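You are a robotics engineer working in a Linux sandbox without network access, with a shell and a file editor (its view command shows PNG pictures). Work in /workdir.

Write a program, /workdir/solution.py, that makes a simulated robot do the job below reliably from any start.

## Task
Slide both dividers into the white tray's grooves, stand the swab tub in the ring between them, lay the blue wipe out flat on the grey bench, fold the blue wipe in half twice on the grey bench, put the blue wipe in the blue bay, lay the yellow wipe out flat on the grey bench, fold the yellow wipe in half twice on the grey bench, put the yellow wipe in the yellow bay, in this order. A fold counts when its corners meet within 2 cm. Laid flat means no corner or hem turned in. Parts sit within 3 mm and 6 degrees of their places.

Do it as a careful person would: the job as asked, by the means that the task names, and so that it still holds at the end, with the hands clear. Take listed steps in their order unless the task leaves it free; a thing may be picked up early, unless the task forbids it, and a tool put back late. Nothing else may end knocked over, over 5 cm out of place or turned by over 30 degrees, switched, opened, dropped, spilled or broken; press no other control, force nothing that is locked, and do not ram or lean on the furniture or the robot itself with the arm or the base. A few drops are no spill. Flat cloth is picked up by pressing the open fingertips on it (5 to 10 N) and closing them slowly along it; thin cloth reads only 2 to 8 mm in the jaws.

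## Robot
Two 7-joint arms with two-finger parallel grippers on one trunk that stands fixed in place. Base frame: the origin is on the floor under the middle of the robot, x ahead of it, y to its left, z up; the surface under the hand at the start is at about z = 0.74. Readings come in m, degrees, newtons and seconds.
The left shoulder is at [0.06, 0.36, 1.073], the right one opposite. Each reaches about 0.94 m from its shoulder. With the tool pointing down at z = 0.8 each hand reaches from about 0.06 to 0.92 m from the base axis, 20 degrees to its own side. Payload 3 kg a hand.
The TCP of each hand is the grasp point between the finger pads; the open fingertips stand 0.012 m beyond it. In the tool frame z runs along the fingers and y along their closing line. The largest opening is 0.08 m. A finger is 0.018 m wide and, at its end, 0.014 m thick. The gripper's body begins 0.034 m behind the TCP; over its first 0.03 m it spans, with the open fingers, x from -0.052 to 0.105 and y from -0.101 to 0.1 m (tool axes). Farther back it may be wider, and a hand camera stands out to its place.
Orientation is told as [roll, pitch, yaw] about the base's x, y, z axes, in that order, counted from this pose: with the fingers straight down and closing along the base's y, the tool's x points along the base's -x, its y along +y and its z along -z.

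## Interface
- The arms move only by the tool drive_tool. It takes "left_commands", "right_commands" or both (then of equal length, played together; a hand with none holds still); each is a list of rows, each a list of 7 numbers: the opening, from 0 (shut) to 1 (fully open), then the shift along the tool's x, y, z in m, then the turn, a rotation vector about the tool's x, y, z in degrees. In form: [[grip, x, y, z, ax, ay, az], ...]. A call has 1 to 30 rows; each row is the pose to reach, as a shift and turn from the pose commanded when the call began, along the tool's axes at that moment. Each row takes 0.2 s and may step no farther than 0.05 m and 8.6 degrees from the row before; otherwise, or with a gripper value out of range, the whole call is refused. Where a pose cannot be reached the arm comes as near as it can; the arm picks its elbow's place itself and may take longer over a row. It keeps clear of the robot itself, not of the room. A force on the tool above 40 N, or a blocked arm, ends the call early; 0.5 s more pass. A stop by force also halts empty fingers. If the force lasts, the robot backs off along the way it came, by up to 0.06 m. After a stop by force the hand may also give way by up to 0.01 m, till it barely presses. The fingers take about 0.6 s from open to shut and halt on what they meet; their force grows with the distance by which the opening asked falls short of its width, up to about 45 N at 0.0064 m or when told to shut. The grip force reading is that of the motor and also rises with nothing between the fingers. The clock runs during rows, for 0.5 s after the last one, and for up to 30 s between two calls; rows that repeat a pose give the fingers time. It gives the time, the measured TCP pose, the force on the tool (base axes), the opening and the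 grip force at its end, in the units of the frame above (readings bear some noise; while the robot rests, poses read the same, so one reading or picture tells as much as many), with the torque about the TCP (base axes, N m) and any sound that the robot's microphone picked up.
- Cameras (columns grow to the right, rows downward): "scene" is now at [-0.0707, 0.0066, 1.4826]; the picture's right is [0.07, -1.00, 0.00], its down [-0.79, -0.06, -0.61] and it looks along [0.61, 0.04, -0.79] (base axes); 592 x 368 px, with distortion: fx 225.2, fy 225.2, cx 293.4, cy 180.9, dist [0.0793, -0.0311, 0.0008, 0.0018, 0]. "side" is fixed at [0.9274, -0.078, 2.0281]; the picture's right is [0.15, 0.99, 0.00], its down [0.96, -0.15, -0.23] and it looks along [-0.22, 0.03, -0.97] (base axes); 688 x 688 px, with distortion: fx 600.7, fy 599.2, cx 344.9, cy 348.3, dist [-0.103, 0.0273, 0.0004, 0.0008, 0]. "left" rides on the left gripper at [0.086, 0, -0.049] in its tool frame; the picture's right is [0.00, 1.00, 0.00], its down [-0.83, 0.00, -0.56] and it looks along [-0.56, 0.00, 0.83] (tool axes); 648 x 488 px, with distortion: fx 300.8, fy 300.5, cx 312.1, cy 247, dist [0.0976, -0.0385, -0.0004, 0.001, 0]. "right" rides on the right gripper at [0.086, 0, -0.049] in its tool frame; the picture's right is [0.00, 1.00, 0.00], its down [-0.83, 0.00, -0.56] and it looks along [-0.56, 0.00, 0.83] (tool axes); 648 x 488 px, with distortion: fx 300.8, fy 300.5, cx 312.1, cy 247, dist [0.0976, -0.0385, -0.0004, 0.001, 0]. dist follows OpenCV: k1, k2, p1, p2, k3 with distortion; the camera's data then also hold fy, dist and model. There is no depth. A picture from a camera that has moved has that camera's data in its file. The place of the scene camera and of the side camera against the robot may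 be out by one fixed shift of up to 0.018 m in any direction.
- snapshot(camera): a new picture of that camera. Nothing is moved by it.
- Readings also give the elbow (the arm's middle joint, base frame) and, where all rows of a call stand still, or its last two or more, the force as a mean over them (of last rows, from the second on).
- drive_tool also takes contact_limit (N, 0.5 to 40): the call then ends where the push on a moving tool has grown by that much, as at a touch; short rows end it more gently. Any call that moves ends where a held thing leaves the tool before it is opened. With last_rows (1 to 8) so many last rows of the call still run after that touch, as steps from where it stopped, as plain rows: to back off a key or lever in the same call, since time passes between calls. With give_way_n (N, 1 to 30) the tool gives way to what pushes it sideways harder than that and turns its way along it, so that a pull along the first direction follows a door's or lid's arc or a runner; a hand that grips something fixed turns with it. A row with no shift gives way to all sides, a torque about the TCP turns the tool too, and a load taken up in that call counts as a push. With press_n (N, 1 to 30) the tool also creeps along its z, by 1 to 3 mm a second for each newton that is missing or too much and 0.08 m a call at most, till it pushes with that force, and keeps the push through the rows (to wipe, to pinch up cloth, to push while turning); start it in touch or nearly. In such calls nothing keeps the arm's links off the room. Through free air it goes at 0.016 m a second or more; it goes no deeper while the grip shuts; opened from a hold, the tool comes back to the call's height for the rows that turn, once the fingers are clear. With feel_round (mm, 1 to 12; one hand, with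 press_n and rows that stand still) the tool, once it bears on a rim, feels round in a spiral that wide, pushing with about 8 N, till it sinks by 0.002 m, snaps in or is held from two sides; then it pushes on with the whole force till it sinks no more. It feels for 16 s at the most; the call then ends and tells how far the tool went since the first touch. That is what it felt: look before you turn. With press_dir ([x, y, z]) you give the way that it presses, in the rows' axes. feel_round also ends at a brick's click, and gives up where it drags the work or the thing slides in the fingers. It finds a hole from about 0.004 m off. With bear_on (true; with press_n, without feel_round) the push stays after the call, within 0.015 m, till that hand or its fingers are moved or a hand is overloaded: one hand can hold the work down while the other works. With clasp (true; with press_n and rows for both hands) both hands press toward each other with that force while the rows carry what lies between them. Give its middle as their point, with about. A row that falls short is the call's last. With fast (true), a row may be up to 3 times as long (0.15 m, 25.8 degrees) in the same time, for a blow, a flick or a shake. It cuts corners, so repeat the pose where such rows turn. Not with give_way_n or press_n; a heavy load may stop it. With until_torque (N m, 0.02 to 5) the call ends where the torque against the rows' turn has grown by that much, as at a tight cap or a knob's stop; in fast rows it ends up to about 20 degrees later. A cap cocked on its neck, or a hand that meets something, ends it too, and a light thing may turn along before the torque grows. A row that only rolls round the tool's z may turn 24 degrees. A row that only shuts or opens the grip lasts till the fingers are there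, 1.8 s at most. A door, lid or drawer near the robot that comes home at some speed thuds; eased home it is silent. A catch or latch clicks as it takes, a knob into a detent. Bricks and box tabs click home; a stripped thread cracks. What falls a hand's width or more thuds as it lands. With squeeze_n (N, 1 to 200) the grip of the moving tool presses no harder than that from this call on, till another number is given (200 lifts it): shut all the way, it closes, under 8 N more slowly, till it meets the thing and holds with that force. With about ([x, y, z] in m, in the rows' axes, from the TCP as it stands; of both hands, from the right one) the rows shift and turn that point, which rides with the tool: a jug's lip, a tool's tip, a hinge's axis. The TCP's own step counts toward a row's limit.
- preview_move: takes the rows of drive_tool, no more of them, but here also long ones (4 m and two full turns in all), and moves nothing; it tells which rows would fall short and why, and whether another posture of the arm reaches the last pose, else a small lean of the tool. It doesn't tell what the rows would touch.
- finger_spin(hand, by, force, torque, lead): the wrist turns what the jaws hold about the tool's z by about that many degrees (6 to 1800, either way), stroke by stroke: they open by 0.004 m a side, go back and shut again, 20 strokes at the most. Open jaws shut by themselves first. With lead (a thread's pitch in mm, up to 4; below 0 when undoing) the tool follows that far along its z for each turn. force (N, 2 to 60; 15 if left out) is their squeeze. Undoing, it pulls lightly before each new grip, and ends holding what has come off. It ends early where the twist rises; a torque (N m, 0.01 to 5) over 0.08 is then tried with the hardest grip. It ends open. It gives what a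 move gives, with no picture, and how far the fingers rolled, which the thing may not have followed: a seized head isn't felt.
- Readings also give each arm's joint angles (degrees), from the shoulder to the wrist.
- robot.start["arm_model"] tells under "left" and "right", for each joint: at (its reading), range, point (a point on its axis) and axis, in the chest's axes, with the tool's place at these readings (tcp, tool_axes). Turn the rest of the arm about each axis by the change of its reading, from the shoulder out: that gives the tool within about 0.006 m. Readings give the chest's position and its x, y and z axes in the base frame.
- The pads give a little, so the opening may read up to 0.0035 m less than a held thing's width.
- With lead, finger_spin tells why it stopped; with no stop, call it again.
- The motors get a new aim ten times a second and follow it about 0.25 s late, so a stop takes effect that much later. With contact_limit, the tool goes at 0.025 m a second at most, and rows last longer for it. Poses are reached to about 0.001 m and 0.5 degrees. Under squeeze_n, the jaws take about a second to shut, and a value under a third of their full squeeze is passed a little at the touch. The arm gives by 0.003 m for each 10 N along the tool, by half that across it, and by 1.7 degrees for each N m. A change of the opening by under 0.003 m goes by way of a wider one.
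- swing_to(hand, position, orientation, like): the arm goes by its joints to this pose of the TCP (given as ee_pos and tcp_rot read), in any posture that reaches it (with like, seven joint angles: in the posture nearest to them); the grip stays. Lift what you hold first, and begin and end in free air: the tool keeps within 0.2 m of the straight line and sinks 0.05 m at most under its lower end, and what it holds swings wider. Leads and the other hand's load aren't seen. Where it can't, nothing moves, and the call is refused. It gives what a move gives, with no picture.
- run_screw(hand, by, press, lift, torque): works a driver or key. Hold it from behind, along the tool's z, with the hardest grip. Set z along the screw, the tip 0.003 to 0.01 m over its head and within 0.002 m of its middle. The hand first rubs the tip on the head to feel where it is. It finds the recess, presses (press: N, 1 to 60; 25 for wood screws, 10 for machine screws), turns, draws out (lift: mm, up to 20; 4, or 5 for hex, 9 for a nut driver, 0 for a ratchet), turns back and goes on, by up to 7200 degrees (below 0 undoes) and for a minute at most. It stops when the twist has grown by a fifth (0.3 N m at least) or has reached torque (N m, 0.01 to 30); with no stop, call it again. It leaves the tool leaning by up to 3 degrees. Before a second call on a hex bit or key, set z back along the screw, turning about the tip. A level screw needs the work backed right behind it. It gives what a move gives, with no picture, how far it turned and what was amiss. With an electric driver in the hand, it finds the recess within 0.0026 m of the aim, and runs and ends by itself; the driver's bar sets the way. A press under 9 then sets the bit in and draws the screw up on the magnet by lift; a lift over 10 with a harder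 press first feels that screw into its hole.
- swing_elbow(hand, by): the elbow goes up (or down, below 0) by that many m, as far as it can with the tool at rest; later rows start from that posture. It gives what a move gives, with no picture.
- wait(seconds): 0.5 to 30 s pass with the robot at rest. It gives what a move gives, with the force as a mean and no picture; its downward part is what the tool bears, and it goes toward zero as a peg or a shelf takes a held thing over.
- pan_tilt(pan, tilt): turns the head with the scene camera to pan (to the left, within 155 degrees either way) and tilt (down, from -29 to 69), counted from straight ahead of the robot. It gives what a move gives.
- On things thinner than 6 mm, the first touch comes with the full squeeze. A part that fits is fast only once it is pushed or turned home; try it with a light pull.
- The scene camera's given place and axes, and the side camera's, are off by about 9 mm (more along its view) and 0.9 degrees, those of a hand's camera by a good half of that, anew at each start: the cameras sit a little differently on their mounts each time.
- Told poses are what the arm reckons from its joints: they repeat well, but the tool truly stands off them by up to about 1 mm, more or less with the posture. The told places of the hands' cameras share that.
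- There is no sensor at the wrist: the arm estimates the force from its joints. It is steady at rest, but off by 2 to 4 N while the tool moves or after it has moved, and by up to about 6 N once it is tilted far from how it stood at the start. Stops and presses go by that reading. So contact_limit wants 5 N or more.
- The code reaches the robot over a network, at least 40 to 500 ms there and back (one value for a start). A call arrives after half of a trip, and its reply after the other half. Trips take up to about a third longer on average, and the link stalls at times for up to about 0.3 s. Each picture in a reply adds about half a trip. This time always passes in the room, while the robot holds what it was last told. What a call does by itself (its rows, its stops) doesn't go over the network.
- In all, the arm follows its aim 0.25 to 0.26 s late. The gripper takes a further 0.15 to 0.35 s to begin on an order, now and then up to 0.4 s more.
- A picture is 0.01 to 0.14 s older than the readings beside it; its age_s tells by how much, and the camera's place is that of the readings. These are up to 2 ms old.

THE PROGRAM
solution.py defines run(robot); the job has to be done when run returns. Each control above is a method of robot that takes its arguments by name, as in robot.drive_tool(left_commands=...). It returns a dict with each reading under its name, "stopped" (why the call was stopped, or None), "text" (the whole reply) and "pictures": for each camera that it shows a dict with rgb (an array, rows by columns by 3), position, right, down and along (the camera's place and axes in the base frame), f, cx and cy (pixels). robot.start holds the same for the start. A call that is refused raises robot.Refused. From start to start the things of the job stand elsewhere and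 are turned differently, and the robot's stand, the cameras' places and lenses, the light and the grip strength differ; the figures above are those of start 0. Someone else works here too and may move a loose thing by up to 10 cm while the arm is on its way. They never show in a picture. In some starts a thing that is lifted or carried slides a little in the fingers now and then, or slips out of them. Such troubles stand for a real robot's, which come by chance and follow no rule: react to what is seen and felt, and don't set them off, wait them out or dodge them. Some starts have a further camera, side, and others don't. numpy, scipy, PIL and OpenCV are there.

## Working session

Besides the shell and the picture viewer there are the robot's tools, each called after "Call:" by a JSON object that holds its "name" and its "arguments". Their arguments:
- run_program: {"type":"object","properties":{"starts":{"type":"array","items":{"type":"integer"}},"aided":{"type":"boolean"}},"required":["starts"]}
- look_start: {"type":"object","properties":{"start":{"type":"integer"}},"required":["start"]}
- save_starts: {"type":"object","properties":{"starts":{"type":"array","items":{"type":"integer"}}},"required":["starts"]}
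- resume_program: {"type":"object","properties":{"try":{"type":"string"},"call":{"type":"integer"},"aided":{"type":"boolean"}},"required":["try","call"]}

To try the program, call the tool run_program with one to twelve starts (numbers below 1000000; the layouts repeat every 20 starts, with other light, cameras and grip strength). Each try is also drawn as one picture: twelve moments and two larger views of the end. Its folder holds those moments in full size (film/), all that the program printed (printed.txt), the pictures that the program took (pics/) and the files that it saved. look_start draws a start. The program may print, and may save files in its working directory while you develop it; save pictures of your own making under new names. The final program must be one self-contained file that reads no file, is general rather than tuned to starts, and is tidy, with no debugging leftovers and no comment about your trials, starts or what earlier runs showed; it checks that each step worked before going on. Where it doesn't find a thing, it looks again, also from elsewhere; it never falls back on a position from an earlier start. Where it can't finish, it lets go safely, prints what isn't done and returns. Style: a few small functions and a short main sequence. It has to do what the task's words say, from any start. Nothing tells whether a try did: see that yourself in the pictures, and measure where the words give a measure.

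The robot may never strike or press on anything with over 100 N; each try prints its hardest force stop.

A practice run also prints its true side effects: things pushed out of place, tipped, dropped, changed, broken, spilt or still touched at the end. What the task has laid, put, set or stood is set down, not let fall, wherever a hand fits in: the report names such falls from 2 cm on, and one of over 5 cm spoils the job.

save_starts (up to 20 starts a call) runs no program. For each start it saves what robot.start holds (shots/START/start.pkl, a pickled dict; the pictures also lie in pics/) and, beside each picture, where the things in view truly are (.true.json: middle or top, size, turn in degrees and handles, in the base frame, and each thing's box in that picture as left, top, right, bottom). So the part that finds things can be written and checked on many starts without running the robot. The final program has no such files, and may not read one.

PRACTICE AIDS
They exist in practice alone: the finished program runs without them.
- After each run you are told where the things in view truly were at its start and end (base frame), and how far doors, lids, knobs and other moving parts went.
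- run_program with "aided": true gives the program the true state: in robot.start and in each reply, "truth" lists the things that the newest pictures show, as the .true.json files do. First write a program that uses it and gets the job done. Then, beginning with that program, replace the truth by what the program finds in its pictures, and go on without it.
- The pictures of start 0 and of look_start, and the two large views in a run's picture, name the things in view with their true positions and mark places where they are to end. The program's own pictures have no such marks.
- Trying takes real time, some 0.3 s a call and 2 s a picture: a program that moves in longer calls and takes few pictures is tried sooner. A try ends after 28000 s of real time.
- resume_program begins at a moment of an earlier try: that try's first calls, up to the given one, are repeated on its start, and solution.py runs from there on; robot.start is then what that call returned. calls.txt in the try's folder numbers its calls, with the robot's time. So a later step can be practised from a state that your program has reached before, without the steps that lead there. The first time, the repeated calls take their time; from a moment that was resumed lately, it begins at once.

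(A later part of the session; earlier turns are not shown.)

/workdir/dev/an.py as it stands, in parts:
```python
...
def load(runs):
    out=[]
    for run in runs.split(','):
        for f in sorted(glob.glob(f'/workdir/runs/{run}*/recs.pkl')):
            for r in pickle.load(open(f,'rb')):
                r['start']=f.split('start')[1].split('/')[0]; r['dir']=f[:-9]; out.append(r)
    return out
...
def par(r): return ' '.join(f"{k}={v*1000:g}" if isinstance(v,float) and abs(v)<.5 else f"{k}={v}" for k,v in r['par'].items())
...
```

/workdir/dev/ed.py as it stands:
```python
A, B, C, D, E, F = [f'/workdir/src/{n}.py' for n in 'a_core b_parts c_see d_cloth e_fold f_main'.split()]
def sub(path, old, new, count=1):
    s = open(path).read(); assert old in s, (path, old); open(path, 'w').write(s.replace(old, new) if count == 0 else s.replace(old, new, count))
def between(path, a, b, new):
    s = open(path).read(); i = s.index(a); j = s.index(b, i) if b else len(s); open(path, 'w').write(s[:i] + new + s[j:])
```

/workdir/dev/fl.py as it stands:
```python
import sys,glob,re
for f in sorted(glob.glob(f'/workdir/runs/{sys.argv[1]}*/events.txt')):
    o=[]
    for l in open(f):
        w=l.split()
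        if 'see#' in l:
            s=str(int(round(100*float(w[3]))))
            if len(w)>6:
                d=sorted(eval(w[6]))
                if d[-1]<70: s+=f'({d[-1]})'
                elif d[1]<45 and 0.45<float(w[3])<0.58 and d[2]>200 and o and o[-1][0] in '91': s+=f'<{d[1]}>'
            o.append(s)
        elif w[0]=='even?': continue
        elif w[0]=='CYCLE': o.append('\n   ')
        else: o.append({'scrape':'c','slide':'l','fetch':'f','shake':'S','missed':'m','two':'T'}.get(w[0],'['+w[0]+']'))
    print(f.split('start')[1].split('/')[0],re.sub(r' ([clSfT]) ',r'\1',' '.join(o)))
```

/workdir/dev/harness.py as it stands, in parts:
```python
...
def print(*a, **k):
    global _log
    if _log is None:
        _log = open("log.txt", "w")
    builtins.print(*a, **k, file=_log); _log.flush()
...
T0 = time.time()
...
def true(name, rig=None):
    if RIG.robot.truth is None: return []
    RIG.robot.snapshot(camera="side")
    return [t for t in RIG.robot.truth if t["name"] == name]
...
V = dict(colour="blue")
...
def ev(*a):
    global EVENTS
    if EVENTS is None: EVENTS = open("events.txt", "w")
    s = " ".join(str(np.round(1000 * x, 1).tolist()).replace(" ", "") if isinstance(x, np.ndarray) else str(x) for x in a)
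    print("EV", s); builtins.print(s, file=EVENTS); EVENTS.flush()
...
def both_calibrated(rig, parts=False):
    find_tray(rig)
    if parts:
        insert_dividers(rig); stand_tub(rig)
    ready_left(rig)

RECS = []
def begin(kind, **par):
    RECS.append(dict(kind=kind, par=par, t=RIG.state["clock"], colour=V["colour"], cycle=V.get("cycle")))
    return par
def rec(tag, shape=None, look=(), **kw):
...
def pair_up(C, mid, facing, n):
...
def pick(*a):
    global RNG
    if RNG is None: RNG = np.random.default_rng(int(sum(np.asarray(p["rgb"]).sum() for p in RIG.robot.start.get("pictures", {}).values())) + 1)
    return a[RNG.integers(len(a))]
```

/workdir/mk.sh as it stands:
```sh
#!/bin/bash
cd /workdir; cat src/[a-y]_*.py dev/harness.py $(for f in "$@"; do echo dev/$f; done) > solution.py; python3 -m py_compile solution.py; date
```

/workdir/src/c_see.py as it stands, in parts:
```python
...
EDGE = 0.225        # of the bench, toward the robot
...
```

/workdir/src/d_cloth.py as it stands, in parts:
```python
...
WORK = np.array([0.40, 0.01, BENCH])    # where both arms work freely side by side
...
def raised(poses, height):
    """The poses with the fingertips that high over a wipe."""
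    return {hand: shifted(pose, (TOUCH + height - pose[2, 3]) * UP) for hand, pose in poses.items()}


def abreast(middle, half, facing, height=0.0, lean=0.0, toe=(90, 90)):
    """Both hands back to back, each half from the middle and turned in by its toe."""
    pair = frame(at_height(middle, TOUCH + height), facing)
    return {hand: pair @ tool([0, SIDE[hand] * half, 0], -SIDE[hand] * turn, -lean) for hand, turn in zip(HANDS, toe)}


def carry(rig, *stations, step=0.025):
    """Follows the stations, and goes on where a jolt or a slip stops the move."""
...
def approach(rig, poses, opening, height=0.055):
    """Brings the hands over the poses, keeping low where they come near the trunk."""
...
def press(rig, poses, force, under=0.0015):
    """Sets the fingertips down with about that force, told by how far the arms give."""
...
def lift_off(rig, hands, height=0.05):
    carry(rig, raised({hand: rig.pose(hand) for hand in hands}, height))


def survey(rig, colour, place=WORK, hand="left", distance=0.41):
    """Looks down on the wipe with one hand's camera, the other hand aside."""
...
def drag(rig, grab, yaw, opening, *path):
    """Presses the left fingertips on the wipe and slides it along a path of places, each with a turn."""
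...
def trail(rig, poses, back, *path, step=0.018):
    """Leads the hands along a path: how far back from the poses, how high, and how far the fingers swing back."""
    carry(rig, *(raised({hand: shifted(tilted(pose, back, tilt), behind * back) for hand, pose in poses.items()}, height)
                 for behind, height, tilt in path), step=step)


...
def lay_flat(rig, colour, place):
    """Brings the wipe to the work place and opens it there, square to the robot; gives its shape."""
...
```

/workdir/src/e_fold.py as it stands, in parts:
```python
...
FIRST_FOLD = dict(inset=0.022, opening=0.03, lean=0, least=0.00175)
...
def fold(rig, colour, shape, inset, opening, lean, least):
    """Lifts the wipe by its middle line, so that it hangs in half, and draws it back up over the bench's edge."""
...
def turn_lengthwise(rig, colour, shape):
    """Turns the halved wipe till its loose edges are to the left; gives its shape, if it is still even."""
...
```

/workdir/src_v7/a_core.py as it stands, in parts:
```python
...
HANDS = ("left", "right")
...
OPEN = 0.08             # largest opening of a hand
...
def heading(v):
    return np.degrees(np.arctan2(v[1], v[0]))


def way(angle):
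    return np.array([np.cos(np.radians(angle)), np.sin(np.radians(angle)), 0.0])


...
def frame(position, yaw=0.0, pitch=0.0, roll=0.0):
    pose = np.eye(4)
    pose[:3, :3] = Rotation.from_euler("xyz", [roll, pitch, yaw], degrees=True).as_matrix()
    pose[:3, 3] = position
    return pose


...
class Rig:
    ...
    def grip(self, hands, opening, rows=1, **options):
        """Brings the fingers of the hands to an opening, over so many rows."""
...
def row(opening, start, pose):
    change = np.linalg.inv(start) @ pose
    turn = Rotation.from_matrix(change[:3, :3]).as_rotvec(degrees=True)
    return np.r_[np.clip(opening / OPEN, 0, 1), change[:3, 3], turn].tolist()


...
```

```bash
cd /workdir/dev; cat > /tmp/e.py <<'EOF'
from ed import *
between(E,'        poses, back = abreast(WORK + [0.05, 0, 0]','        if par["end"]','''        poses, back = abreast(WORK + [0.08 - 0.65 * half, 0, 0], half, 0, lean=lean), way(180)
        over = poses["left"][0, 3] - EDGE + 0.02
        trail(rig, poses, back, (0.05, 0.125, 0))
        rec("hang")  # DEV
        trail(rig, poses, back, (0.07, 0.135, 25), (0.13, 0.135, 50), (over, 0.13, 50), (over, 0.083, 50), step=0.025)
        trail(rig, poses, back, (over - 0.055, 0.07, 50), (0.13, 0.052, 48), (0.06, 0.045, 44), (0.04, 0.034, 37), (0.02, 0.018, 25))
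''')
EOF
PYTHONPATH=. python3 /tmp/e.py; cat > x_p2.py <<'E'

def experiment(rig):
    V["limit"] = 1500
    both_calibrated(rig)
    for V["cycle"], colour in enumerate(("blue", "yellow")):
        V["colour"] = colour; ev("CYCLE")
        shape = lay_flat(rig, colour, np.array(true(colour + " wipe")[0]["centre"]))
        for _ in range(3):
            done = fold(rig, colour, shape, **FIRST_FOLD)
            shape = survey(rig, colour); rec("post", shape)
            if done: break
        shape = turn_lengthwise(rig, colour, shape)
        for n, at in enumerate([0, 0.06125, -0.06125] * 3 if shape else []):
            if time.time() - T0 > 1450: return
            p = begin("P", op=pick(0.026, 0.034, 0.042, 0.058, 0.063), force=pick(4, 9, 18), inset=pick(0.004, 0.017), shut=pick(0.0, 0.0035))
            C = np.array(true(colour + " wipe")[0]["own_corners"])
            far = C[:, 0].argsort(); facing = heading(C[far[2:]].sum(0) - C[far[:2]].sum(0))
            edge = C.mean(0) + at * way(facing)
            pair_up(C, C.mean(0), facing + 180, 2)
            half = (0.109 - p["inset"]) / 2
            poses = abreast(edge - (p["inset"] + half) * way(facing + 90), half, facing, lean=9)
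            RECS[-1].update(n=n, at=at, pre=dict(C=C, mid=edge, facing=facing + 180))
            approach(rig, poses, p["op"], 0.04)
            press(rig, poses, p["force"])
            rows = int(p["op"] / 0.0032)
            rig.state = rig.robot.drive_tool(**{hand + "_commands": [row(w, np.eye(4), frame([0.0002 * (k % 2), 0, 0])) for k, w in enumerate(np.linspace(p["op"], p["shut"], rows + 1))][1:] for hand in HANDS})
            rig.opening.update(dict.fromkeys(HANDS, p["shut"]))
            rig.grip(HANDS, p["shut"])
            RECS[-1]["shut"] = dict(widths=np.array(list(map(rig.width, poses))))
            carry(rig, raised(poses, 0.03), step=0.012)
            rec("held", widths=np.array(list(map(rig.width, poses))))
            carry(rig, raised(poses, -0.001), step=0.012)
            rig.grip(HANDS, OPEN, 6)
            lift_off(rig, poses, 0.03)
            for shift in (0,):
                rig.grip(HANDS, 0.04); carry(rig, raised(poses, -0.001), step=0.012); rig.grip(HANDS, OPEN, 3); lift_off(rig, poses, 0.03)
        carry(rig, abreast(WORK, 0.1, 0, 0.06, 9))
        if colour == "blue":
            shape = survey(rig, colour)
            drag(rig, shape.middle, -20, OPEN, ((0.42, 0.25), 0), ((0.5, 0.48), 0))
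E
cd ..; ./mk.sh x_p2.py
```

```text
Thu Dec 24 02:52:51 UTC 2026
```

Call:
{"name": "run_program", "arguments": {"starts": [175,176,177,178,179,180,181,182,183,186,188,192], "aided": true}}

```text
start 175: the program ran to its end; ended at 793 s after 364 calls; force stops 2, the hardest at 45 N; side effects: none; picture: runs/051_start175/film.png
truly, at the start (base frame, m): red divider middle [0.836, -0.243, 0.774], turned -87.0 degrees; red divider middle [0.88, -0.24, 0.774], turned -87.0 degrees; swab tub middle [0.742, -0.016, 0.785], turned -27.0 degrees; blue wipe middle [0.704, 0.385, 0.758], its own corners [[0.626, 0.411, 0.741], [0.629, 0.341, 0.741], [0.719, 0.281, 0.748], [0.771, 0.466, 0.745]], 34% lying open; grey bench top [0.62, 0.052, 0.74], turned -90.0 degrees; blue bay top [0.64, -0.187, 0.744], turned 180.0 degrees; yellow wipe middle [0.727, 0.099, 0.754], its own corners [[0.78, 0.037, 0.744], [0.81, 0.172, 0.762], [0.651, 0.188, 0.741], [0.68, -0.018, 0.749]], 47% lying open; yellow bay top [0.64, -0.409, 0.744], turned 180.0 degrees; white tray middle [0.64, -0.298, 0.762], turned 180.0 degrees
truly, at the end (base frame, m): red divider middle [0.836, -0.243, 0.774], turned -87.0 degrees; red divider middle [0.88, -0.24, 0.774], turned -87.0 degrees; swab tub middle [0.751, -0.024, 0.785], turned -36.0 degrees; blue wipe middle [0.502, 0.479, 0.743], its own corners [[0.407, 0.573, 0.744], [0.409, 0.57, 0.741], [0.636, 0.49, 0.741], [0.636, 0.491, 0.745]], 50% lying open; grey bench top [0.62, 0.052, 0.74], turned -90.0 degrees; blue bay top [0.64, -0.187, 0.744], turned 180.0 degrees; yellow wipe middle [0.406, 0.017, 0.744], its own corners [[0.286, 0.066, 0.744], [0.298, 0.071, 0.741], [0.502, 0.09, 0.742], [0.507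, 0.086, 0.747]], 46% lying open; yellow bay top [0.64, -0.409, 0.744], turned 180.0 degrees; white tray middle [0.64, -0.298, 0.762], turned 180.0 degrees; black slotted rest middle [0.858, -0.242, 0.75], turned -87.0 degrees
real 1507 elbows [0.4738, -0.3671]

start 176: the program ran to its end; ended at 660 s after 317 calls; force stops 1, the hardest at 40 N; side effects: none; picture: runs/051_start176/film.png
truly, at the start (base frame, m): red divider middle [0.796, -0.301, 0.774], turned -90.0 degrees; red divider middle [0.84, -0.301, 0.774], turned -90.0 degrees; swab tub middle [0.855, -0.048, 0.785], turned -7.0 degrees; blue wipe middle [0.686, 0.396, 0.759], its own corners [[0.643, 0.464, 0.741], [0.614, 0.391, 0.741], [0.625, 0.317, 0.741], [0.797, 0.415, 0.744]], 33% lying open; grey bench top [0.62, 0.052, 0.74], turned -90.0 degrees; blue bay top [0.64, -0.187, 0.744], turned 180.0 degrees; yellow wipe middle [0.732, 0.106, 0.754], its own corners [[0.76, 0.086, 0.741], [0.786, 0.18, 0.743], [0.654, 0.189, 0.741], [0.687, -0.017, 0.743]], 40% lying open; yellow bay top [0.64, -0.409, 0.744], turned 180.0 degrees; white tray middle [0.64, -0.298, 0.762], turned 180.0 degrees; black slotted rest middle [0.818, -0.301, 0.75], turned -90.0 degrees
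truly, at the end (base frame, m): red divider middle [0.796, -0.301, 0.774], turned -90.0 degrees; red divider middle [0.84, -0.301, 0.774], turned -90.0 degrees; swab tub middle [0.855, -0.048, 0.785], turned -7.0 degrees; blue wipe middle [0.5, 0.477, 0.743], its own corners [[0.368, 0.503, 0.741], [0.605, 0.554, 0.741], [0.608, 0.556, 0.743], [0.371, 0.507, 0.746]], 49% lying open; grey bench top [0.62, 0.052, 0.74], turned -90.0 degrees; blue bay top [0.64, -0.187, 0.744], turned 180.0 degrees; yellow wipe middle [0.398, 0.011, 0.742], its own corners [[0.271, 0.061, 0.745], [0.273, 0.058, 0.741], [0.516, 0.079, 0.742], [0.515, 0.08, 0.744]], 51% lying open; yellow bay top [0.64, -0.409, 0.744], turned 180.0 degrees; white tray middle [0.64, -0.298, 0.762], turned 180.0 degrees; black slotted rest middle [0.818, -0.301, 0.75], turned -90.0 degrees
real 1472 elbows [0.4818, -0.3649]

start 177: the program ran to its end; ended at 753 s after 322 calls; force stops 0; side effects: none; picture: runs/051_start177/film.png
truly, at the start (base frame, m): red divider middle [0.856, -0.325, 0.774], turned -53.0 degrees; red divider middle [0.891, -0.299, 0.774], turned -53.0 degrees; swab tub middle [0.793, -0.125, 0.785], turned 86.0 degrees; blue wipe middle [0.652, 0.39, 0.758], its own corners [[0.584, 0.457, 0.741], [0.569, 0.367, 0.741], [0.661, 0.302, 0.743], [0.733, 0.456, 0.745]], 33% lying open; grey bench top [0.62, 0.052, 0.74], turned -90.0 degrees; blue bay top [0.64, -0.187, 0.744], turned 180.0 degrees; yellow wipe middle [0.72, 0.12, 0.757], its own corners [[0.754, 0.069, 0.743], [0.795, 0.185, 0.758], [0.707, 0.203, 0.741], [0.666, 0.018, 0.744]], 37% lying open; yellow bay top [0.64, -0.409, 0.744], turned 180.0 degrees; white tray middle [0.64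, -0.298, 0.762], turned 180.0 degrees; black slotted rest middle [0.873, -0.312, 0.75], turned -53.0 degrees
truly, at the end (base frame, m): red divider middle [0.856, -0.325, 0.774], turned -53.0 degrees; red divider middle [0.891, -0.299, 0.774], turned -53.0 degrees; swab tub middle [0.793, -0.125, 0.785], turned 86.0 degrees; blue wipe middle [0.499, 0.48, 0.743], its own corners [[0.618, 0.543, 0.741], [0.62, 0.541, 0.744], [0.376, 0.534, 0.743], [0.377, 0.533, 0.741]], 51% lying open; grey bench top [0.62, 0.052, 0.74], turned -90.0 degrees; blue bay top [0.64, -0.187, 0.744], turned 180.0 degrees; yellow wipe middle [0.387, 0.014, 0.744], its own corners [[0.269, 0.059, 0.747], [0.274, 0.059, 0.741], [0.473, 0.085, 0.741], [0.471, 0.086, 0.743]], 45% lying open; yellow bay top [0.64, -0.409, 0.744], turned 180.0 degrees; white tray middle [0.64, -0.298, 0.762], turned 180.0 degrees
real 1565 elbows [0.4771, -0.3672]

start 178: the program ran to its end; ended at 682 s after 355 calls; force stops 0; side effects: none; picture: runs/051_start178/film.png
truly, at the start (base frame, m): red divider middle [0.795, -0.219, 0.774], turned -106.0 degrees; red divider middle [0.838, -0.232, 0.774], turned -106.0 degrees; swab tub middle [0.768, -0.033, 0.785], turned 166.0 degrees; blue wipe middle [0.593, 0.392, 0.759], its own corners [[0.52, 0.401, 0.741], [0.545, 0.333, 0.741], [0.597, 0.306, 0.741], [0.656, 0.477, 0.746]], 32% lying open; grey bench top [0.62, 0.052, 0.74], turned -90.0 degrees; blue bay top [0.64, -0.187, 0.744], turned 180.0 degrees; yellow wipe middle [0.724, 0.104, 0.756], its own corners [[0.761, 0.054, 0.742], [0.811, 0.145, 0.77], [0.66, 0.213, 0.741], [0.656, 0.001, 0.744]], 41% lying open; yellow bay top [0.64, -0.409, 0.744], turned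 180.0 degrees; white tray middle [0.64, -0.298, 0.762], turned 180.0 degrees; black slotted rest middle [0.816, -0.225, 0.75], turned -106.0 degrees
truly, at the end (base frame, m): red divider middle [0.795, -0.219, 0.774], turned -106.0 degrees; red divider middle [0.838, -0.232, 0.774], turned -106.0 degrees; swab tub middle [0.768, -0.033, 0.785], turned 166.0 degrees; blue wipe middle [0.498, 0.478, 0.744], its own corners [[0.611, 0.544, 0.745], [0.378, 0.517, 0.744], [0.371, 0.514, 0.741], [0.608, 0.543, 0.741]], 48% lying open; grey bench top [0.62, 0.052, 0.74], turned -90.0 degrees; blue bay top [0.64, -0.187, 0.744], turned 180.0 degrees; yellow wipe middle [0.406, 0.013, 0.744], its own corners [[0.292, 0.064, 0.751], [0.296, 0.065, 0.741], [0.513, 0.079, 0.742], [0.506, 0.082, 0.746]], 47% lying open; yellow bay top [0.64, -0.409, 0.744], turned 180.0 degrees; white tray middle [0.64, -0.298, 0.762], turned 180.0 degrees; black slotted rest middle [0.816, -0.225, 0.75], turned -106.0 degrees
real 1485 elbows [0.4749, -0.3661]

start 179: the program ran to its end; ended at 758 s after 353 calls; force stops 0; side effects: none; picture: runs/051_start179/film.png
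truly, at the start (base frame, m): red divider middle [0.856, -0.302, 0.774], turned -94.0 degrees; red divider middle [0.9, -0.304, 0.774], turned -94.0 degrees; swab tub middle [0.778, -0.076, 0.785], turned 59.0 degrees; blue wipe middle [0.726, 0.387, 0.759], its own corners [[0.653, 0.433, 0.741], [0.658, 0.363, 0.742], [0.727, 0.284, 0.741], [0.804, 0.454, 0.745]], 32% lying open; grey bench top [0.62, 0.052, 0.74], turned -90.0 degrees; blue bay top [0.64, -0.187, 0.744], turned 180.0 degrees; yellow wipe middle [0.739, 0.124, 0.756], its own corners [[0.76, 0.081, 0.742], [0.793, 0.202, 0.741], [0.725, 0.229, 0.741], [0.666, 0.033, 0.743]], 37% lying open; yellow bay top [0.64, -0.409, 0.744], turned 180.0 degrees; white tray middle [0.64, -0.298, 0.762], turned 180.0 degrees; black slotted rest middle [0.878, -0.303, 0.75], turned -94.0 degrees
truly, at the end (base frame, m): red divider middle [0.856, -0.302, 0.774], turned -94.0 degrees; red divider middle [0.9, -0.304, 0.774], turned -94.0 degrees; swab tub middle [0.778, -0.076, 0.785], turned 59.0 degrees; blue wipe middle [0.495, 0.478, 0.743], its own corners [[0.371, 0.524, 0.742], [0.374, 0.526, 0.741], [0.617, 0.542, 0.741], [0.609, 0.542, 0.747]], 50% lying open; grey bench top [0.62, 0.052, 0.74], turned -90.0 degrees; blue bay top [0.64, -0.187, 0.744], turned 180.0 degrees; yellow wipe middle [0.4, 0.008, 0.742], its own corners [[0.269, 0.046, 0.745], [0.273, 0.046, 0.741], [0.511, 0.083, 0.742], [0.51, 0.081, 0.746]], 51% lying open; yellow bay top [0.64, -0.409, 0.744], turned 180.0 degrees; white tray middle [0.64, -0.298, 0.762], turned 180.0 degrees
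real 1469 elbows [0.4842, -0.3701]

start 180: the program ran to its end; ended at 717 s after 396 calls; force stops 0; side effects: none; picture: runs/051_start180/film.png
truly, at the start (base frame, m): red divider middle [0.792, -0.352, 0.774], turned -83.0 degrees; red divider middle [0.836, -0.346, 0.774], turned -83.0 degrees; swab tub middle [0.794, -0.056, 0.785], turned -125.0 degrees; blue wipe middle [0.674, 0.419, 0.758], its own corners [[0.61, 0.477, 0.741], [0.615, 0.39, 0.741], [0.664, 0.314, 0.741], [0.759, 0.481, 0.745]], 32% lying open; grey bench top [0.62, 0.052, 0.74], turned -90.0 degrees; blue bay top [0.64, -0.187, 0.744], turned 180.0 degrees; yellow wipe middle [0.702, 0.123, 0.755], its own corners [[0.743, 0.062, 0.741], [0.78, 0.173, 0.764], [0.65, 0.233, 0.741], [0.632, 0.016, 0.745]], 43% lying open; yellow bay top [0.64, -0.409, 0.744], turned 180.0 degrees; white tray middle [0.64, -0.298, 0.762], turned 180.0 degrees; black slotted rest middle [0.814, -0.349, 0.75], turned -83.0 degrees
truly, at the end (base frame, m): red divider middle [0.792, -0.352, 0.774], turned -83.0 degrees; red divider middle [0.836, -0.346, 0.774], turned -83.0 degrees; swab tub middle [0.794, -0.056, 0.785], turned -125.0 degrees; blue wipe middle [0.495, 0.478, 0.745], its own corners [[0.571, 0.552, 0.741], [0.582, 0.551, 0.744], [0.413, 0.529, 0.746], [0.397, 0.525, 0.741]], 41% lying open; grey bench top [0.62, 0.052, 0.74], turned -90.0 degrees; blue bay top [0.64, -0.187, 0.744], turned 180.0 degrees; yellow wipe middle [0.433, 0.005, 0.742], its own corners [[0.304, 0.055, 0.742], [0.55, 0.07, 0.741], [0.554, 0.069, 0.742], [0.309, 0.057, 0.745]], 51% lying open; yellow bay top [0.64, -0.409, 0.744], turned 180.0 degrees; white tray middle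 [0.64, -0.298, 0.762], turned 180.0 degrees
real 1455 elbows [0.485, -0.3729]

start 181: the program ran to its end; ended at 728 s after 326 calls; force stops 2, the hardest at 40 N; side effects: none; picture: runs/051_start181/film.png
truly, at the start (base frame, m): red divider middle [0.843, -0.231, 0.774], turned -113.0 degrees; red divider middle [0.883, -0.248, 0.774], turned -113.0 degrees; swab tub middle [0.779, -0.055, 0.785], turned -73.0 degrees; blue wipe middle [0.677, 0.401, 0.758], its own corners [[0.597, 0.415, 0.741], [0.633, 0.354, 0.741], [0.696, 0.306, 0.741], [0.733, 0.494, 0.746]], 33% lying open; grey bench top [0.62, 0.052, 0.74], turned -90.0 degrees; blue bay top [0.64, -0.187, 0.744], turned 180.0 degrees; yellow wipe middle [0.753, 0.086, 0.755], its own corners [[0.783, 0.037, 0.743], [0.818, 0.166, 0.741], [0.717, 0.175, 0.741], [0.715, -0.03, 0.746]], 39% lying open; yellow bay top [0.64, -0.409, 0.744], turned 180.0 degrees; white tray middle [0.64, -0.298, 0.762], turned 180.0 degrees; black slotted rest middle [0.863, -0.239, 0.75], turned -113.0 degrees
truly, at the end (base frame, m): red divider middle [0.843, -0.231, 0.774], turned -113.0 degrees; red divider middle [0.883, -0.248, 0.774], turned -113.0 degrees; swab tub middle [0.779, -0.055, 0.785], turned -73.0 degrees; blue wipe middle [0.499, 0.478, 0.744], its own corners [[0.371, 0.501, 0.741], [0.592, 0.56, 0.742], [0.593, 0.563, 0.744], [0.378, 0.504, 0.747]], 47% lying open; grey bench top [0.62, 0.052, 0.74], turned -90.0 degrees; blue bay top [0.64, -0.187, 0.744], turned 180.0 degrees; yellow wipe middle [0.39, 0.009, 0.742], its own corners [[0.259, 0.053, 0.746], [0.263, 0.051, 0.741], [0.505, 0.081, 0.743], [0.502, 0.081, 0.746]], 51% lying open; yellow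 bay top [0.64, -0.409, 0.744], turned 180.0 degrees; white tray middle [0.64, -0.298, 0.762], turned 180.0 degrees
real 1523 elbows [0.4831, -0.3671]

start 182: the program ran to its end; ended at 713 s after 378 calls; force stops 3, the hardest at 40 N; side effects: none; picture: runs/051_start182/film.png
truly, at the start (base frame, m): red divider middle [0.787, -0.265, 0.774], turned -75.0 degrees; red divider middle [0.83, -0.254, 0.774], turned -75.0 degrees; swab tub middle [0.857, -0.039, 0.785], turned -138.0 degrees; blue wipe middle [0.616, 0.391, 0.757], its own corners [[0.575, 0.424, 0.741], [0.547, 0.365, 0.759], [0.615, 0.264, 0.741], [0.724, 0.431, 0.746]], 37% lying open; grey bench top [0.62, 0.052, 0.74], turned -90.0 degrees; blue bay top [0.64, -0.187, 0.744], turned 180.0 degrees; yellow wipe middle [0.771, 0.077, 0.754], its own corners [[0.806, 0.043, 0.742], [0.837, 0.151, 0.751], [0.709, 0.172, 0.741], [0.714, -0.045, 0.744]], 46% lying open; yellow bay top [0.64, -0.409, 0.744], turned 180.0 degrees; white tray middle [0.64, -0.298, 0.762], turned 180.0 degrees; black slotted rest middle [0.809, -0.259, 0.75], turned -75.0 degrees
truly, at the end (base frame, m): red divider middle [0.787, -0.265, 0.774], turned -75.0 degrees; red divider middle [0.83, -0.254, 0.774], turned -75.0 degrees; swab tub middle [0.857, -0.039, 0.785], turned -138.0 degrees; blue wipe middle [0.5, 0.482, 0.743], its own corners [[0.368, 0.512, 0.741], [0.608, 0.555, 0.741], [0.607, 0.557, 0.742], [0.377, 0.52, 0.746]], 50% lying open; grey bench top [0.62, 0.052, 0.74], turned -90.0 degrees; blue bay top [0.64, -0.187, 0.744], turned 180.0 degrees; yellow wipe middle [0.409, 0.011, 0.742], its own corners [[0.286, 0.066, 0.745], [0.285, 0.065, 0.741], [0.526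, 0.075, 0.742], [0.527, 0.074, 0.745]], 50% lying open; yellow bay top [0.64, -0.409, 0.744], turned 180.0 degrees; white tray middle [0.64, -0.298, 0.762], turned 180.0 degrees
real 1530 elbows [0.483, -0.3681]

start 183: the program ran to its end; ended at 717 s after 354 calls; force stops 3, the hardest at 40 N; side effects: none; picture: runs/051_start183/film.png
truly, at the start (base frame, m): red divider middle [0.795, -0.312, 0.774], turned -96.0 degrees; red divider middle [0.838, -0.316, 0.774], turned -96.0 degrees; swab tub middle [0.788, -0.166, 0.785], turned 70.0 degrees; blue wipe middle [0.693, 0.393, 0.76], its own corners [[0.632, 0.452, 0.741], [0.615, 0.366, 0.741], [0.679, 0.309, 0.741], [0.775, 0.453, 0.745]], 32% lying open; grey bench top [0.62, 0.052, 0.74], turned -90.0 degrees; blue bay top [0.64, -0.187, 0.744], turned 180.0 degrees; yellow wipe middle [0.723, 0.1, 0.756], its own corners [[0.755, 0.063, 0.741], [0.803, 0.145, 0.779], [0.685, 0.211, 0.741], [0.63, 0.009, 0.743]], 42% lying open; yellow bay top [0.64, -0.409, 0.744], turned 180.0 degrees; white tray middle [0.64, -0.298, 0.762], turned 180.0 degrees; black slotted rest middle [0.816, -0.314, 0.75], turned -96.0 degrees
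truly, at the end (base frame, m): red divider middle [0.795, -0.312, 0.774], turned -96.0 degrees; red divider middle [0.838, -0.316, 0.774], turned -96.0 degrees; swab tub middle [0.788, -0.166, 0.785], turned 70.0 degrees; blue wipe middle [0.5, 0.48, 0.744], its own corners [[0.382, 0.519, 0.741], [0.606, 0.554, 0.741], [0.603, 0.558, 0.744], [0.375, 0.514, 0.745]], 48% lying open; grey bench top [0.62, 0.052, 0.74], turned -90.0 degrees; blue bay top [0.64, -0.187, 0.744], turned 180.0 degrees; yellow wipe middle [0.371, -0.003, 0.743], its own corners [[0.25, 0.051, 0.744], [0.257, 0.052, 0.741], [0.474, 0.063, 0.743], [0.493, 0.057, 0.743]], 50% lying open; yellow bay top [0.64, -0.409, 0.744], turned 180.0 degrees; white tray middle [0.64, -0.298, 0.762], turned 180.0 degrees
real 1570 elbows [0.484, -0.3679]

start 186: the program ran to its end; ended at 687 s after 350 calls; force stops 2, the hardest at 40 N; side effects: none; picture: runs/051_start186/film.png
truly, at the start (base frame, m): red divider middle [0.793, -0.316, 0.774], turned -111.0 degrees; red divider middle [0.834, -0.332, 0.774], turned -111.0 degrees; swab tub middle [0.868, -0.104, 0.785], turned -23.0 degrees; blue wipe middle [0.686, 0.41, 0.756], its own corners [[0.635, 0.464, 0.741], [0.609, 0.399, 0.741], [0.679, 0.289, 0.742], [0.781, 0.454, 0.745]], 35% lying open; grey bench top [0.62, 0.052, 0.74], turned -90.0 degrees; blue bay top [0.64, -0.187, 0.744], turned 180.0 degrees; yellow wipe middle [0.79, 0.094, 0.756], its own corners [[0.83, 0.068, 0.741], [0.836, 0.187, 0.741], [0.764, 0.176, 0.745], [0.741, -0.019, 0.745]], 37% lying open; yellow bay top [0.64, -0.409, 0.744], turned 180.0 degrees; white tray middle [0.64, -0.298, 0.762], turned 180.0 degrees; black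 slotted rest middle [0.813, -0.324, 0.75], turned -111.0 degrees
truly, at the end (base frame, m): red divider middle [0.793, -0.316, 0.774], turned -111.0 degrees; red divider middle [0.834, -0.332, 0.774], turned -111.0 degrees; swab tub middle [0.868, -0.104, 0.785], turned -23.0 degrees; blue wipe middle [0.5, 0.481, 0.742], its own corners [[0.617, 0.54, 0.741], [0.624, 0.54, 0.744], [0.38, 0.539, 0.749], [0.377, 0.535, 0.741]], 50% lying open; grey bench top [0.62, 0.052, 0.74], turned -90.0 degrees; blue bay top [0.64, -0.187, 0.744], turned 180.0 degrees; yellow wipe middle [0.39, 0.0, 0.743], its own corners [[0.274, 0.06, 0.743], [0.273, 0.058, 0.741], [0.507, 0.057, 0.743], [0.507, 0.056, 0.745]], 48% lying open; yellow bay top [0.64, -0.409, 0.744], turned 180.0 degrees; white tray middle [0.64, -0.298, 0.762], turned 180.0 degrees
real 1491 elbows [0.4771, -0.3651]

start 188: the program ran to its end; ended at 732 s after 327 calls; force stops 1, the hardest at 40 N; side effects: none; picture: runs/051_start188/film.png
truly, at the start (base frame, m): red divider middle [0.791, -0.253, 0.774], turned -87.0 degrees; red divider middle [0.835, -0.251, 0.774], turned -87.0 degrees; swab tub middle [0.765, 0.014, 0.785], turned -134.0 degrees; blue wipe middle [0.636, 0.381, 0.758], its own corners [[0.57, 0.433, 0.741], [0.545, 0.347, 0.741], [0.638, 0.279, 0.741], [0.719, 0.454, 0.745]], 35% lying open; grey bench top [0.62, 0.052, 0.74], turned -90.0 degrees; blue bay top [0.64, -0.187, 0.744], turned 180.0 degrees; yellow wipe middle [0.729, 0.118, 0.755], its own corners [[0.767, 0.065, 0.741], [0.823, 0.164, 0.753], [0.689, 0.229, 0.741], [0.659, 0.021, 0.742]], 41% lying open; yellow bay top [0.64, -0.409, 0.744], turned 180.0 degrees; white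 tray middle [0.64, -0.298, 0.762], turned 180.0 degrees; black slotted rest middle [0.813, -0.252, 0.75], turned -87.0 degrees
truly, at the end (base frame, m): red divider middle [0.791, -0.253, 0.774], turned -87.0 degrees; red divider middle [0.835, -0.251, 0.774], turned -87.0 degrees; swab tub middle [0.765, 0.014, 0.785], turned -134.0 degrees; blue wipe middle [0.499, 0.479, 0.744], its own corners [[0.613, 0.537, 0.741], [0.61, 0.54, 0.743], [0.374, 0.518, 0.743], [0.378, 0.516, 0.741]], 47% lying open; grey bench top [0.62, 0.052, 0.74], turned -90.0 degrees; blue bay top [0.64, -0.187, 0.744], turned 180.0 degrees; yellow wipe middle [0.377, 0.011, 0.743], its own corners [[0.261, 0.064, 0.748], [0.264, 0.063, 0.741], [0.483, 0.08, 0.742], [0.478, 0.081, 0.745]], 48% lying open; yellow bay top [0.64, -0.409, 0.744], turned 180.0 degrees; white tray middle [0.64, -0.298, 0.762], turned 180.0 degrees; black slotted rest middle [0.813, -0.252, 0.75], turned -87.0 degrees
real 1553 elbows [0.4751, -0.3671]

start 192: the program ran to its end; ended at 733 s after 377 calls; force stops 1, the hardest at 40 N; side effects: none; picture: runs/051_start192/film.png
truly, at the start (base frame, m): red divider middle [0.8, -0.335, 0.774], turned -89.0 degrees; red divider middle [0.844, -0.335, 0.774], turned -89.0 degrees; swab tub middle [0.89, -0.102, 0.785], turned 155.0 degrees; blue wipe middle [0.629, 0.415, 0.758], its own corners [[0.563, 0.418, 0.741], [0.585, 0.337, 0.741], [0.665, 0.319, 0.741], [0.689, 0.509, 0.746]], 36% lying open; grey bench top [0.62, 0.052, 0.74], turned -90.0 degrees; blue bay top [0.64, -0.187, 0.744], turned 180.0 degrees; yellow wipe middle [0.722, 0.075, 0.755], its own corners [[0.782, 0.024, 0.744], [0.783, 0.16, 0.756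], [0.674, 0.155, 0.741], [0.692, -0.044, 0.745]], 39% lying open; yellow bay top [0.64, -0.409, 0.744], turned 180.0 degrees; white tray middle [0.64, -0.298, 0.762], turned 180.0 degrees; black slotted rest middle [0.822, -0.335, 0.75], turned -89.0 degrees
truly, at the end (base frame, m): red divider middle [0.8, -0.335, 0.774], turned -89.0 degrees; red divider middle [0.844, -0.335, 0.774], turned -89.0 degrees; swab tub middle [0.89, -0.102, 0.785], turned 155.0 degrees; blue wipe middle [0.499, 0.481, 0.743], its own corners [[0.62, 0.542, 0.741], [0.62, 0.541, 0.745], [0.379, 0.537, 0.745], [0.375, 0.531, 0.741]], 50% lying open; grey bench top [0.62, 0.052, 0.74], turned -90.0 degrees; blue bay top [0.64, -0.187, 0.744], turned 180.0 degrees; yellow wipe middle [0.376, 0.008, 0.744], its own corners [[0.261, 0.053, 0.744], [0.256, 0.047, 0.741], [0.472, 0.081, 0.742], [0.483, 0.08, 0.747]], 48% lying open; yellow bay top [0.64, -0.409, 0.744], turned 180.0 degrees; white tray middle [0.64, -0.298, 0.762], turned 180.0 degrees
real 1550 elbows [0.4849, -0.369]
```

```bash
cd /workdir/dev; python3 fl.py 051; cat > t17.py <<'E'
from an import *
import collections
G=collections.defaultdict(list)
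for r in load(sys.argv[1]):
    if r['kind']=='P' and 'held' in r:
        s=r['pre']; d=way(s['facing']); o=r['order']; p=r['par']
        L0=((s['C'][o]-s['mid'])@d)*[1,1,-1,-1]
        tip=r['held']['poses']['left'][:3,3]-[0,0,0.012]
        v=r['held']['C'][o]-tip; L1=np.hypot(v@d,v[:,2])
        g=1000*(L0-L1); L=1000*(L0[0]+L0[3])
        if min(L,1000*(L0[1]+L0[2]))<236: continue
        G[par(r)].append(f"{r['colour'][0]}{r['n']}:{1000*r['held']['widths'][0]:.1f}({g[0]:.0f},{g[3]:.0f}|{g[0]-g[1]:.0f},{g[3]-g[2]:.0f})")
for k,v in sorted(G.items()): print(k.replace('force','f').replace('inset','i').replace('shut','s'),*v)
E
python3 t17.py 051
```

```text
175 
    34f41f41c57c98l97 50<7>l50 49 
    47f47f47f79c89c99 50<8>l50
176 
    33f62c93c98c99l97c100 51<6>l51 50 
    38f80c92c100 51<5>l51
177 
    33f41c51c66c97 50<5>l50 51 
    36f88c99 50<9>l50
178 
    31f42c48c66c97c98l95c99 51<8>l51 46 
    42f82c86c99 50<12>l50
179 
    32f44c46T65c95c98 50<9>l50 47 
    37f82c89c100 50<6>l51
180 
    31f44f44c46T58c91c95c97 50<7>l50 40 
    43f89c98l97c97l94c99 51<5>l51
181 
    33f63c96c98l96c98 51<8>l51 46 
    38f78c93c99 50<6>l51
182 
    37f48c56c83c98l95c99 51<7>l51 49 
    46f80c95c100 51<5>l51
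183 
    32f65c96c99l95c98 51<9>l51 47 
    43f84c87c99 51<8>l51
186 
    35f38c84c99 51<6>l50 50 
    38f79c96c99 50<5>l50
188 
    35f64c92c99l99 51<7>l51 44 
    41f82c86c100 50<8>l51
192 
    36f40c72c99l99 51<6>l51 50 
    39f79c96c100 51<5>l51
op=26 f=18 i=17 s=0 b1:1.8(15,9|1,8)
op=26 f=18 i=17 s=3.5 b4:3.2(9,10|1,17) y1:2.9(17,12|2,8)
op=26 f=18 i=4 s=0 b0:0.0(8,9|6,6)
op=26 f=18 i=4 s=3.5 y0:4.0(0,4|0,2)
op=26 f=4 i=17 s=0 b0:1.7(13,19|6,12)
op=26 f=4 i=4 s=0 y0:2.4(18,16|1,1)
op=26 f=4 i=4 s=3.5 y1:4.0(7,0|2,8)
op=26 f=9 i=4 s=0 b6:2.3(11,10|3,4)
op=34 f=18 i=17 s=0 b4:2.3(12,15|1,16) y4:2.3(13,17|2,16)
op=34 f=18 i=4 s=0 b2:2.1(11,18|3,0) b1:2.5(15,10|1,3)
op=34 f=18 i=4 s=3.5 b1:3.2(17,10|1,5)
op=34 f=4 i=17 s=0 b4:2.3(16,11|2,10) b7:2.5(15,15|1,10)
op=34 f=4 i=4 s=0 b7:2.1(14,16|1,8) b1:2.3(14,15|0,15)
op=34 f=4 i=4 s=3.5 b3:3.4(14,12|3,2) b3:3.2(15,14|2,-1) b1:2.2(16,8|0,3)
op=34 f=9 i=17 s=3.5 y1:3.0(16,9|2,9)
op=34 f=9 i=4 s=0 y0:3.2(18,16|2,1)
op=34 f=9 i=4 s=3.5 b0:3.6(14,20|2,1)
op=42 f=18 i=4 s=0 y0:4.0(18,18|2,2) y1:2.2(19,18|0,1)
op=42 f=18 i=4 s=3.5 b8:3.4(19,15|4,1)
op=42 f=4 i=17 s=0 b0:2.2(19,15|9,4) b4:7.7(14,20|0,3)
op=42 f=4 i=4 s=3.5 y0:3.6(17,18|3,3) b0:3.8(14,16|4,2) b1:3.4(17,16|2,1) y0:5.6(23,18|4,0)
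op=42 f=9 i=17 s=0 b6:4.0(24,15|5,2) b1:4.2(16,25|0,5) b0:3.6(15,27|3,7)
op=42 f=9 i=4 s=0 y0:2.2(16,16|3,5)
op=42 f=9 i=4 s=3.5 y0:4.3(20,22|2,1)
op=58 f=18 i=17 s=0 y3:3.7(25,26|-1,0)
op=58 f=18 i=4 s=3.5 y1:5.2(29,28|2,-3) b3:5.3(29,23|1,-1) y1:3.8(28,24|2,1)
op=58 f=4 i=17 s=0 y0:4.5(31,26|2,5) b0:3.7(31,24|-0,5)
op=58 f=4 i=17 s=3.5 b2:4.8(20,27|0,1)
op=58 f=4 i=4 s=3.5 y1:4.5(28,25|3,-0)
op=58 f=9 i=17 s=0 b4:3.6(28,18|1,4) b2:3.3(19,28|5,0) b0:4.0(24,31|1,2) y0:3.4(30,28|6,7) b0:4.0(29,24|1,3)
op=58 f=9 i=17 s=3.5 b0:4.6(29,26|1,6)
op=58 f=9 i=4 s=3.5 b8:5.3(22,27|-1,2) b1:4.3(30,22|1,0) b7:4.5(28,20|1,6)
op=63 f=18 i=17 s=0 y1:3.8(28,24|1,-0)
op=63 f=18 i=4 s=0 b1:3.6(27,27|-1,3) b7:5.1(27,32|0,2)
op=63 f=18 i=4 s=3.5 b4:8.4(27,30|0,3)
op=63 f=4 i=17 s=0 b4:3.8(28,24|1,3)
op=63 f=4 i=17 s=3.5 y1:4.6(39,25|5,7)
op=63 f=4 i=4 s=0 b1:3.9(29,24|2,2) b7:3.8(31,21|1,2)
op=63 f=9 i=17 s=0 b0:4.5(30,28|1,3) b5:5.4(27,27|5,0) y0:4.5(32,29|2,-0)
op=63 f=9 i=4 s=3.5 b0:5.0(30,27|3,5)
```

```bash
cd /workdir/dev; cat > t17.py <<'E'
from an import *
import collections
G=collections.defaultdict(list)
for r in load(sys.argv[1]):
    if r['kind']=='P' and 'held' in r:
        s=r['pre']; d=way(s['facing']); o=r['order']; p=r['par']
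        L0=((s['C'][o]-s['mid'])@d)*[1,1,-1,-1]
        tip=r['held']['poses']['left'][:3,3]-[0,0,0.012]
        v=r['held']['C'][o]-tip; L1=1000*np.hypot(v@d,v[:,2])
        G[f"{p['inset']} {p['op']} {p['shut']}"].append(f"{r['colour'][0]}{r['n']}:{1000*r['held']['widths'][0]:.1f}/{1000*r['held']['widths'][1]:.1f}({L1[0]-L1[3]-2000*r['at']:.0f}|{L1[1]-L1[0]:.0f},{L1[2]-L1[3]:.0f})")
for k,v in sorted(G.items()): print(k,*v)
E
python3 t17.py 051; python3 an.py 051 F1 | cut -c1-110
```

```text
0.004 0.026 0.0 b3:1.8/1.8(-1|-1,8) b8:2.9/3.6(-12|-1,1) b0:0.0/3.1(4|4,10) y0:2.4/2.8(1|-3,2) b3:0.0/0.0(10|11,-5) b2:0.0/0.0(-1|5,4) b3:0.0/0.0(-3|9,-8) b5:0.0/3.0(16|6,0) b6:2.3/0.0(-3|7,5) b7:1.5/1.9(-12|-1,-5)
0.004 0.026 0.0035 b7:4.0/4.0(-5|-5,-0) y0:4.0/3.3(0|3,-3) y1:4.0/4.0(-10|5,4) b8:3.4/2.8(-0|5,-6) b2:3.0/4.0(-5|-1,-12) b6:2.8/3.4(-9|14,-2)
0.004 0.034 0.0 b2:2.1/3.6(1|10,-5) b7:2.1/5.3(-4|6,4) b4:4.0/3.5(-4|-3,-0) b5:1.8/3.2(1|-3,-0) y0:3.2/2.9(3|-5,4) b6:3.2/1.8(2|-4,10) b1:2.5/4.5(0|-1,11) b6:1.9/3.9(-8|14,3) b1:2.3/5.2(-4|6,11) y2:0.0/4.9(9|-5,-19) b5:2.2/2.0(-11|28,-8)
0.004 0.034 0.0035 b7:4.3/5.0(-1|2,6) b0:3.6/5.0(-1|8,-6) b3:3.4/5.4(-2|6,4) b6:4.1/5.2(2|11,1) b1:3.2/3.8(-2|-4,11) b3:3.2/4.5(4|-1,7) b1:2.2/4.9(-1|-4,11)
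0.004 0.042 0.0 y0:4.0/4.0(2|-2,2) b2:2.3/8.0(-16|9,-9) y1:2.2/7.1(2|-2,3) y2:2.2/2.8(-14|8,-1) y0:2.2/3.4(1|-0,3)
0.004 0.042 0.0035 b1:8.3/5.0(12|-10,8) b5:7.9/4.3(-11|0,0) y0:3.6/5.0(2|1,4) b8:3.6/5.5(-9|9,-3) b3:3.6/9.4(10|-2,1) b5:8.0/4.6(-2|0,10) b5:3.2/4.3(-13|15,-12) b2:3.2/4.0(-11|16,-9) b0:3.8/2.7(-4|11,-4) b1:3.4/4.6(-8|9,-7) b8:3.4/4.9(-3|3,2) y0:4.3/5.0(5|-2,3) b2:8.6/5.0(-7|-1,7) b6:4.9/4.9(0|1,9) y0:5.6/5.0(-1|0,3)
0.004 0.058 0.0 b2:3.6/4.0(1|-3,8) b2:3.2/3.9(-9|-1,2) b6:4.0/3.1(-5|0,11) b8:4.7/8.5(-8|1,4) y2:8.8/3.2(-24|9,-12)
0.004 0.058 0.0035 b8:5.3/5.1(4|-2,-1) y1:5.2/4.7(3|-4,-1) b3:5.3/5.6(1|-2,10) b8:4.3/5.8(-11|18,1) y1:4.5/4.0(-2|1,-0) y1:3.8/4.2(-3|-1,-0) b1:4.3/4.7(-1|-5,7) b5:5.3/4.3(-6|-1,5) b7:4.5/5.4(-6|1,13) y3:7.6/4.9(-13|6,-8)
0.004 0.063 0.0 b1:3.6/3.6(-6|8,-1) b1:3.9/3.6(-6|4,0) b7:5.1/3.6(4|3,4) b7:3.8/3.4(-8|1,6)
0.004 0.063 0.0035 b4:8.4/5.0(9|-4,11) b0:5.0/4.9(1|-3,8) b8:7.2/5.3(-8|11,-0)
0.017 0.026 0.0 b0:1.7/4.6(2|10,7) b5:0.0/2.3(23|5,-4) b1:1.8/3.2(-0|-3,16) b7:0.0/4.0(-35|11,-7) b4:2.0/3.8(13|-2,16) y2:1.8/0.0(-11|15,-3) b4:2.2/3.8(-3|-9,17)
0.017 0.026 0.0035 b3:3.3/3.9(-0|7,1) b4:5.1/5.1(-9|6,-0) b2:2.8/2.8(-3|12,13) b8:2.4/2.8(1|-0,8) b8:3.2/4.0(-7|15,-1) b4:3.2/3.4(3|-0,19) y1:2.9/4.7(-3|-1,11)
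0.017 0.034 0.0 b3:4.2/3.7(1|-9,7) b4:2.3/3.3(1|-6,12) b7:2.5/3.6(-6|7,4) b4:2.3/3.4(-5|8,9) b2:4.0/3.1(-9|0,1) b3:4.3/2.5(-7|1,8) y4:2.3/4.8(-4|7,7)
0.017 0.034 0.0035 b6:4.5/3.9(3|9,10) y1:3.0/4.8(-2|-3,15) b7:8.0/4.6(12|-7,11)
0.017 0.042 0.0 b0:2.2/2.9(2|3,9) b6:4.0/3.6(-11|6,-3) b1:4.2/3.0(11|-1,10) b6:3.6/3.6(1|-4,-1) b5:8.4/3.3(-3|8,0) b4:7.7/2.8(12|-2,12) b0:3.6/4.8(16|-0,12) b3:4.3/3.6(-13|-2,-5)
0.017 0.042 0.0035 b6:4.0/4.0(-7|2,2) b8:9.6/4.8(-5|11,-2) b7:3.4/4.5(-2|9,17) y3:9.5/5.2(-6|6,-0) b7:4.6/8.5(6|5,-1)
0.017 0.058 0.0 b4:3.6/3.6(-6|-1,9) b2:3.3/3.3(6|9,0) y0:4.5/4.5(-1|-3,7) b6:4.0/4.0(-3|8,-5) b0:4.0/4.1(2|6,-3) b5:4.0/3.8(19|8,1) y0:3.4/3.8(3|-1,9) b0:3.7/4.7(-5|-5,7) y3:3.7/3.4(-0|1,0) b0:4.0/3.6(-1|-4,7)
0.017 0.058 0.0035 b3:3.8/5.0(-3|6,-3) b2:4.8/4.9(6|-1,-0) b0:4.6/5.3(-1|-1,9)
0.017 0.063 0.0 b4:3.8/4.2(-9|5,-1) b0:4.5/3.3(-8|9,-1) y1:3.8/3.5(-2|-3,1) b4:5.0/4.3(-6|4,-1) b5:5.4/4.0(-4|9,-6) y0:4.5/4.0(-1|-1,-0)
0.017 0.063 0.0035 y1:5.8/4.0(6|-12,1) b8:3.7/4.0(-6|40,-13) b1:6.1/5.0(-15|6,-10) b5:6.1/5.0(-11|1,7) y1:4.6/5.4(-17|4,-1)
== F1
176.0 end=iron w2.1,2.1 pre [[4,-8],[-2,-8]] -> [[1,3],[2,5]] W6 top8
176.1 end=iron w2.1,2.1 pre [[8,-3],[1,0]] -> [[-3,-2],[-1,-2]] W5 top9
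177.0 end=iron w2.2,2.2 pre [[0,4],[-2,0]] -> [[1,-3],[1,-4]] W5 top10
179.1 end=iron w2.1,2.1 pre [[1,5],[5,7]] -> [[0,-4],[2,-2]] W6 top9
180.0 end=iron w2.2,2.3 pre [[2,5],[1,10]] -> [[0,-3],[1,-6]] W7 top11
180.1 end=iron w2.3,2.2 pre [[1,-4],[6,-5]] -> [[0,2],[-1,5]] W5 top9
181.1 end=iron w2.5,2.2 pre [[8,-1],[1,-1]] -> [[-3,-4],[0,0]] W6 top10
182.1 end=iron w2.3,2.3 pre [[5,0],[1,1]] -> [[-3,-2],[0,0]] W5 top9
183.0 end=iron w2.3,2.3 pre [[4,-12],[-1,-11]] -> [[3,7],[0,6]] W9 top9
186.0 end=iron w1.9,1.9 pre [[4,0],[-2,1]] -> [[3,-5],[1,-2]] W6 top10
186.1 end=iron w1.9,1.9 pre [[6,0],[0,2]] -> [[-2,-4],[1,-2]] W5 top10
188.0 end=iron w2.3,2.2 pre [[1,7],[-2,5]] -> [[2,-6],[0,-5]] W7 top10
188.1 end=iron w2.3,2.3 pre [[4,2],[6,6]] -> [[-1,-3],[0,-3]] W8 top9
175.0 end=tilt w2.2,2.2 pre [[6,4],[3,8]] -> [[0,-6],[-1,-5]] W7 top10
175.1 end=tilt w2.2,2.2 pre [[7,-2],[-3,0]] -> [[-2,-3],[3,-1]] W8 top8
177.1 end=tilt w2.2,2.3 pre [[3,5],[5,8]] -> [[0,-7],[1,-3]] W9 top11
178.0 end=tilt w2.1,2.1 pre [[8,-10],[7,1]] -> [[-2,7],[1,3]] W8 top10
178.1 end=tilt w1.8,2.1 pre [[0,5],[8,6]] -> [[2,-6],[-1,-2]] W12 top15
179.0 end=tilt w2.1,2.1 pre [[4,1],[4,4]] -> [[-1,-2],[6,-2]] W9 top10
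181.0 end=tilt w2.5,2.2 pre [[2,-10],[2,-8]] -> [[2,6],[1,8]] W8 top10
182.0 end=tilt w2.3,2.3 pre [[2,-8],[0,-8]] -> [[2,5],[1,5]] W7 top10
183.1 end=tilt w2.3,2.3 pre [[7,1],[2,4]] -> [[-2,-7],[-1,-2]] W8 top10
192.0 end=tilt w2.2,2.2 pre [[1,11],[4,7]] -> [[-1,-6],[1,-4]] W6 top8
192.1 end=tilt w2.2,2.3 pre [[3,2],[3,1]] -> [[-2,-3],[2,2]] W5 top9
```

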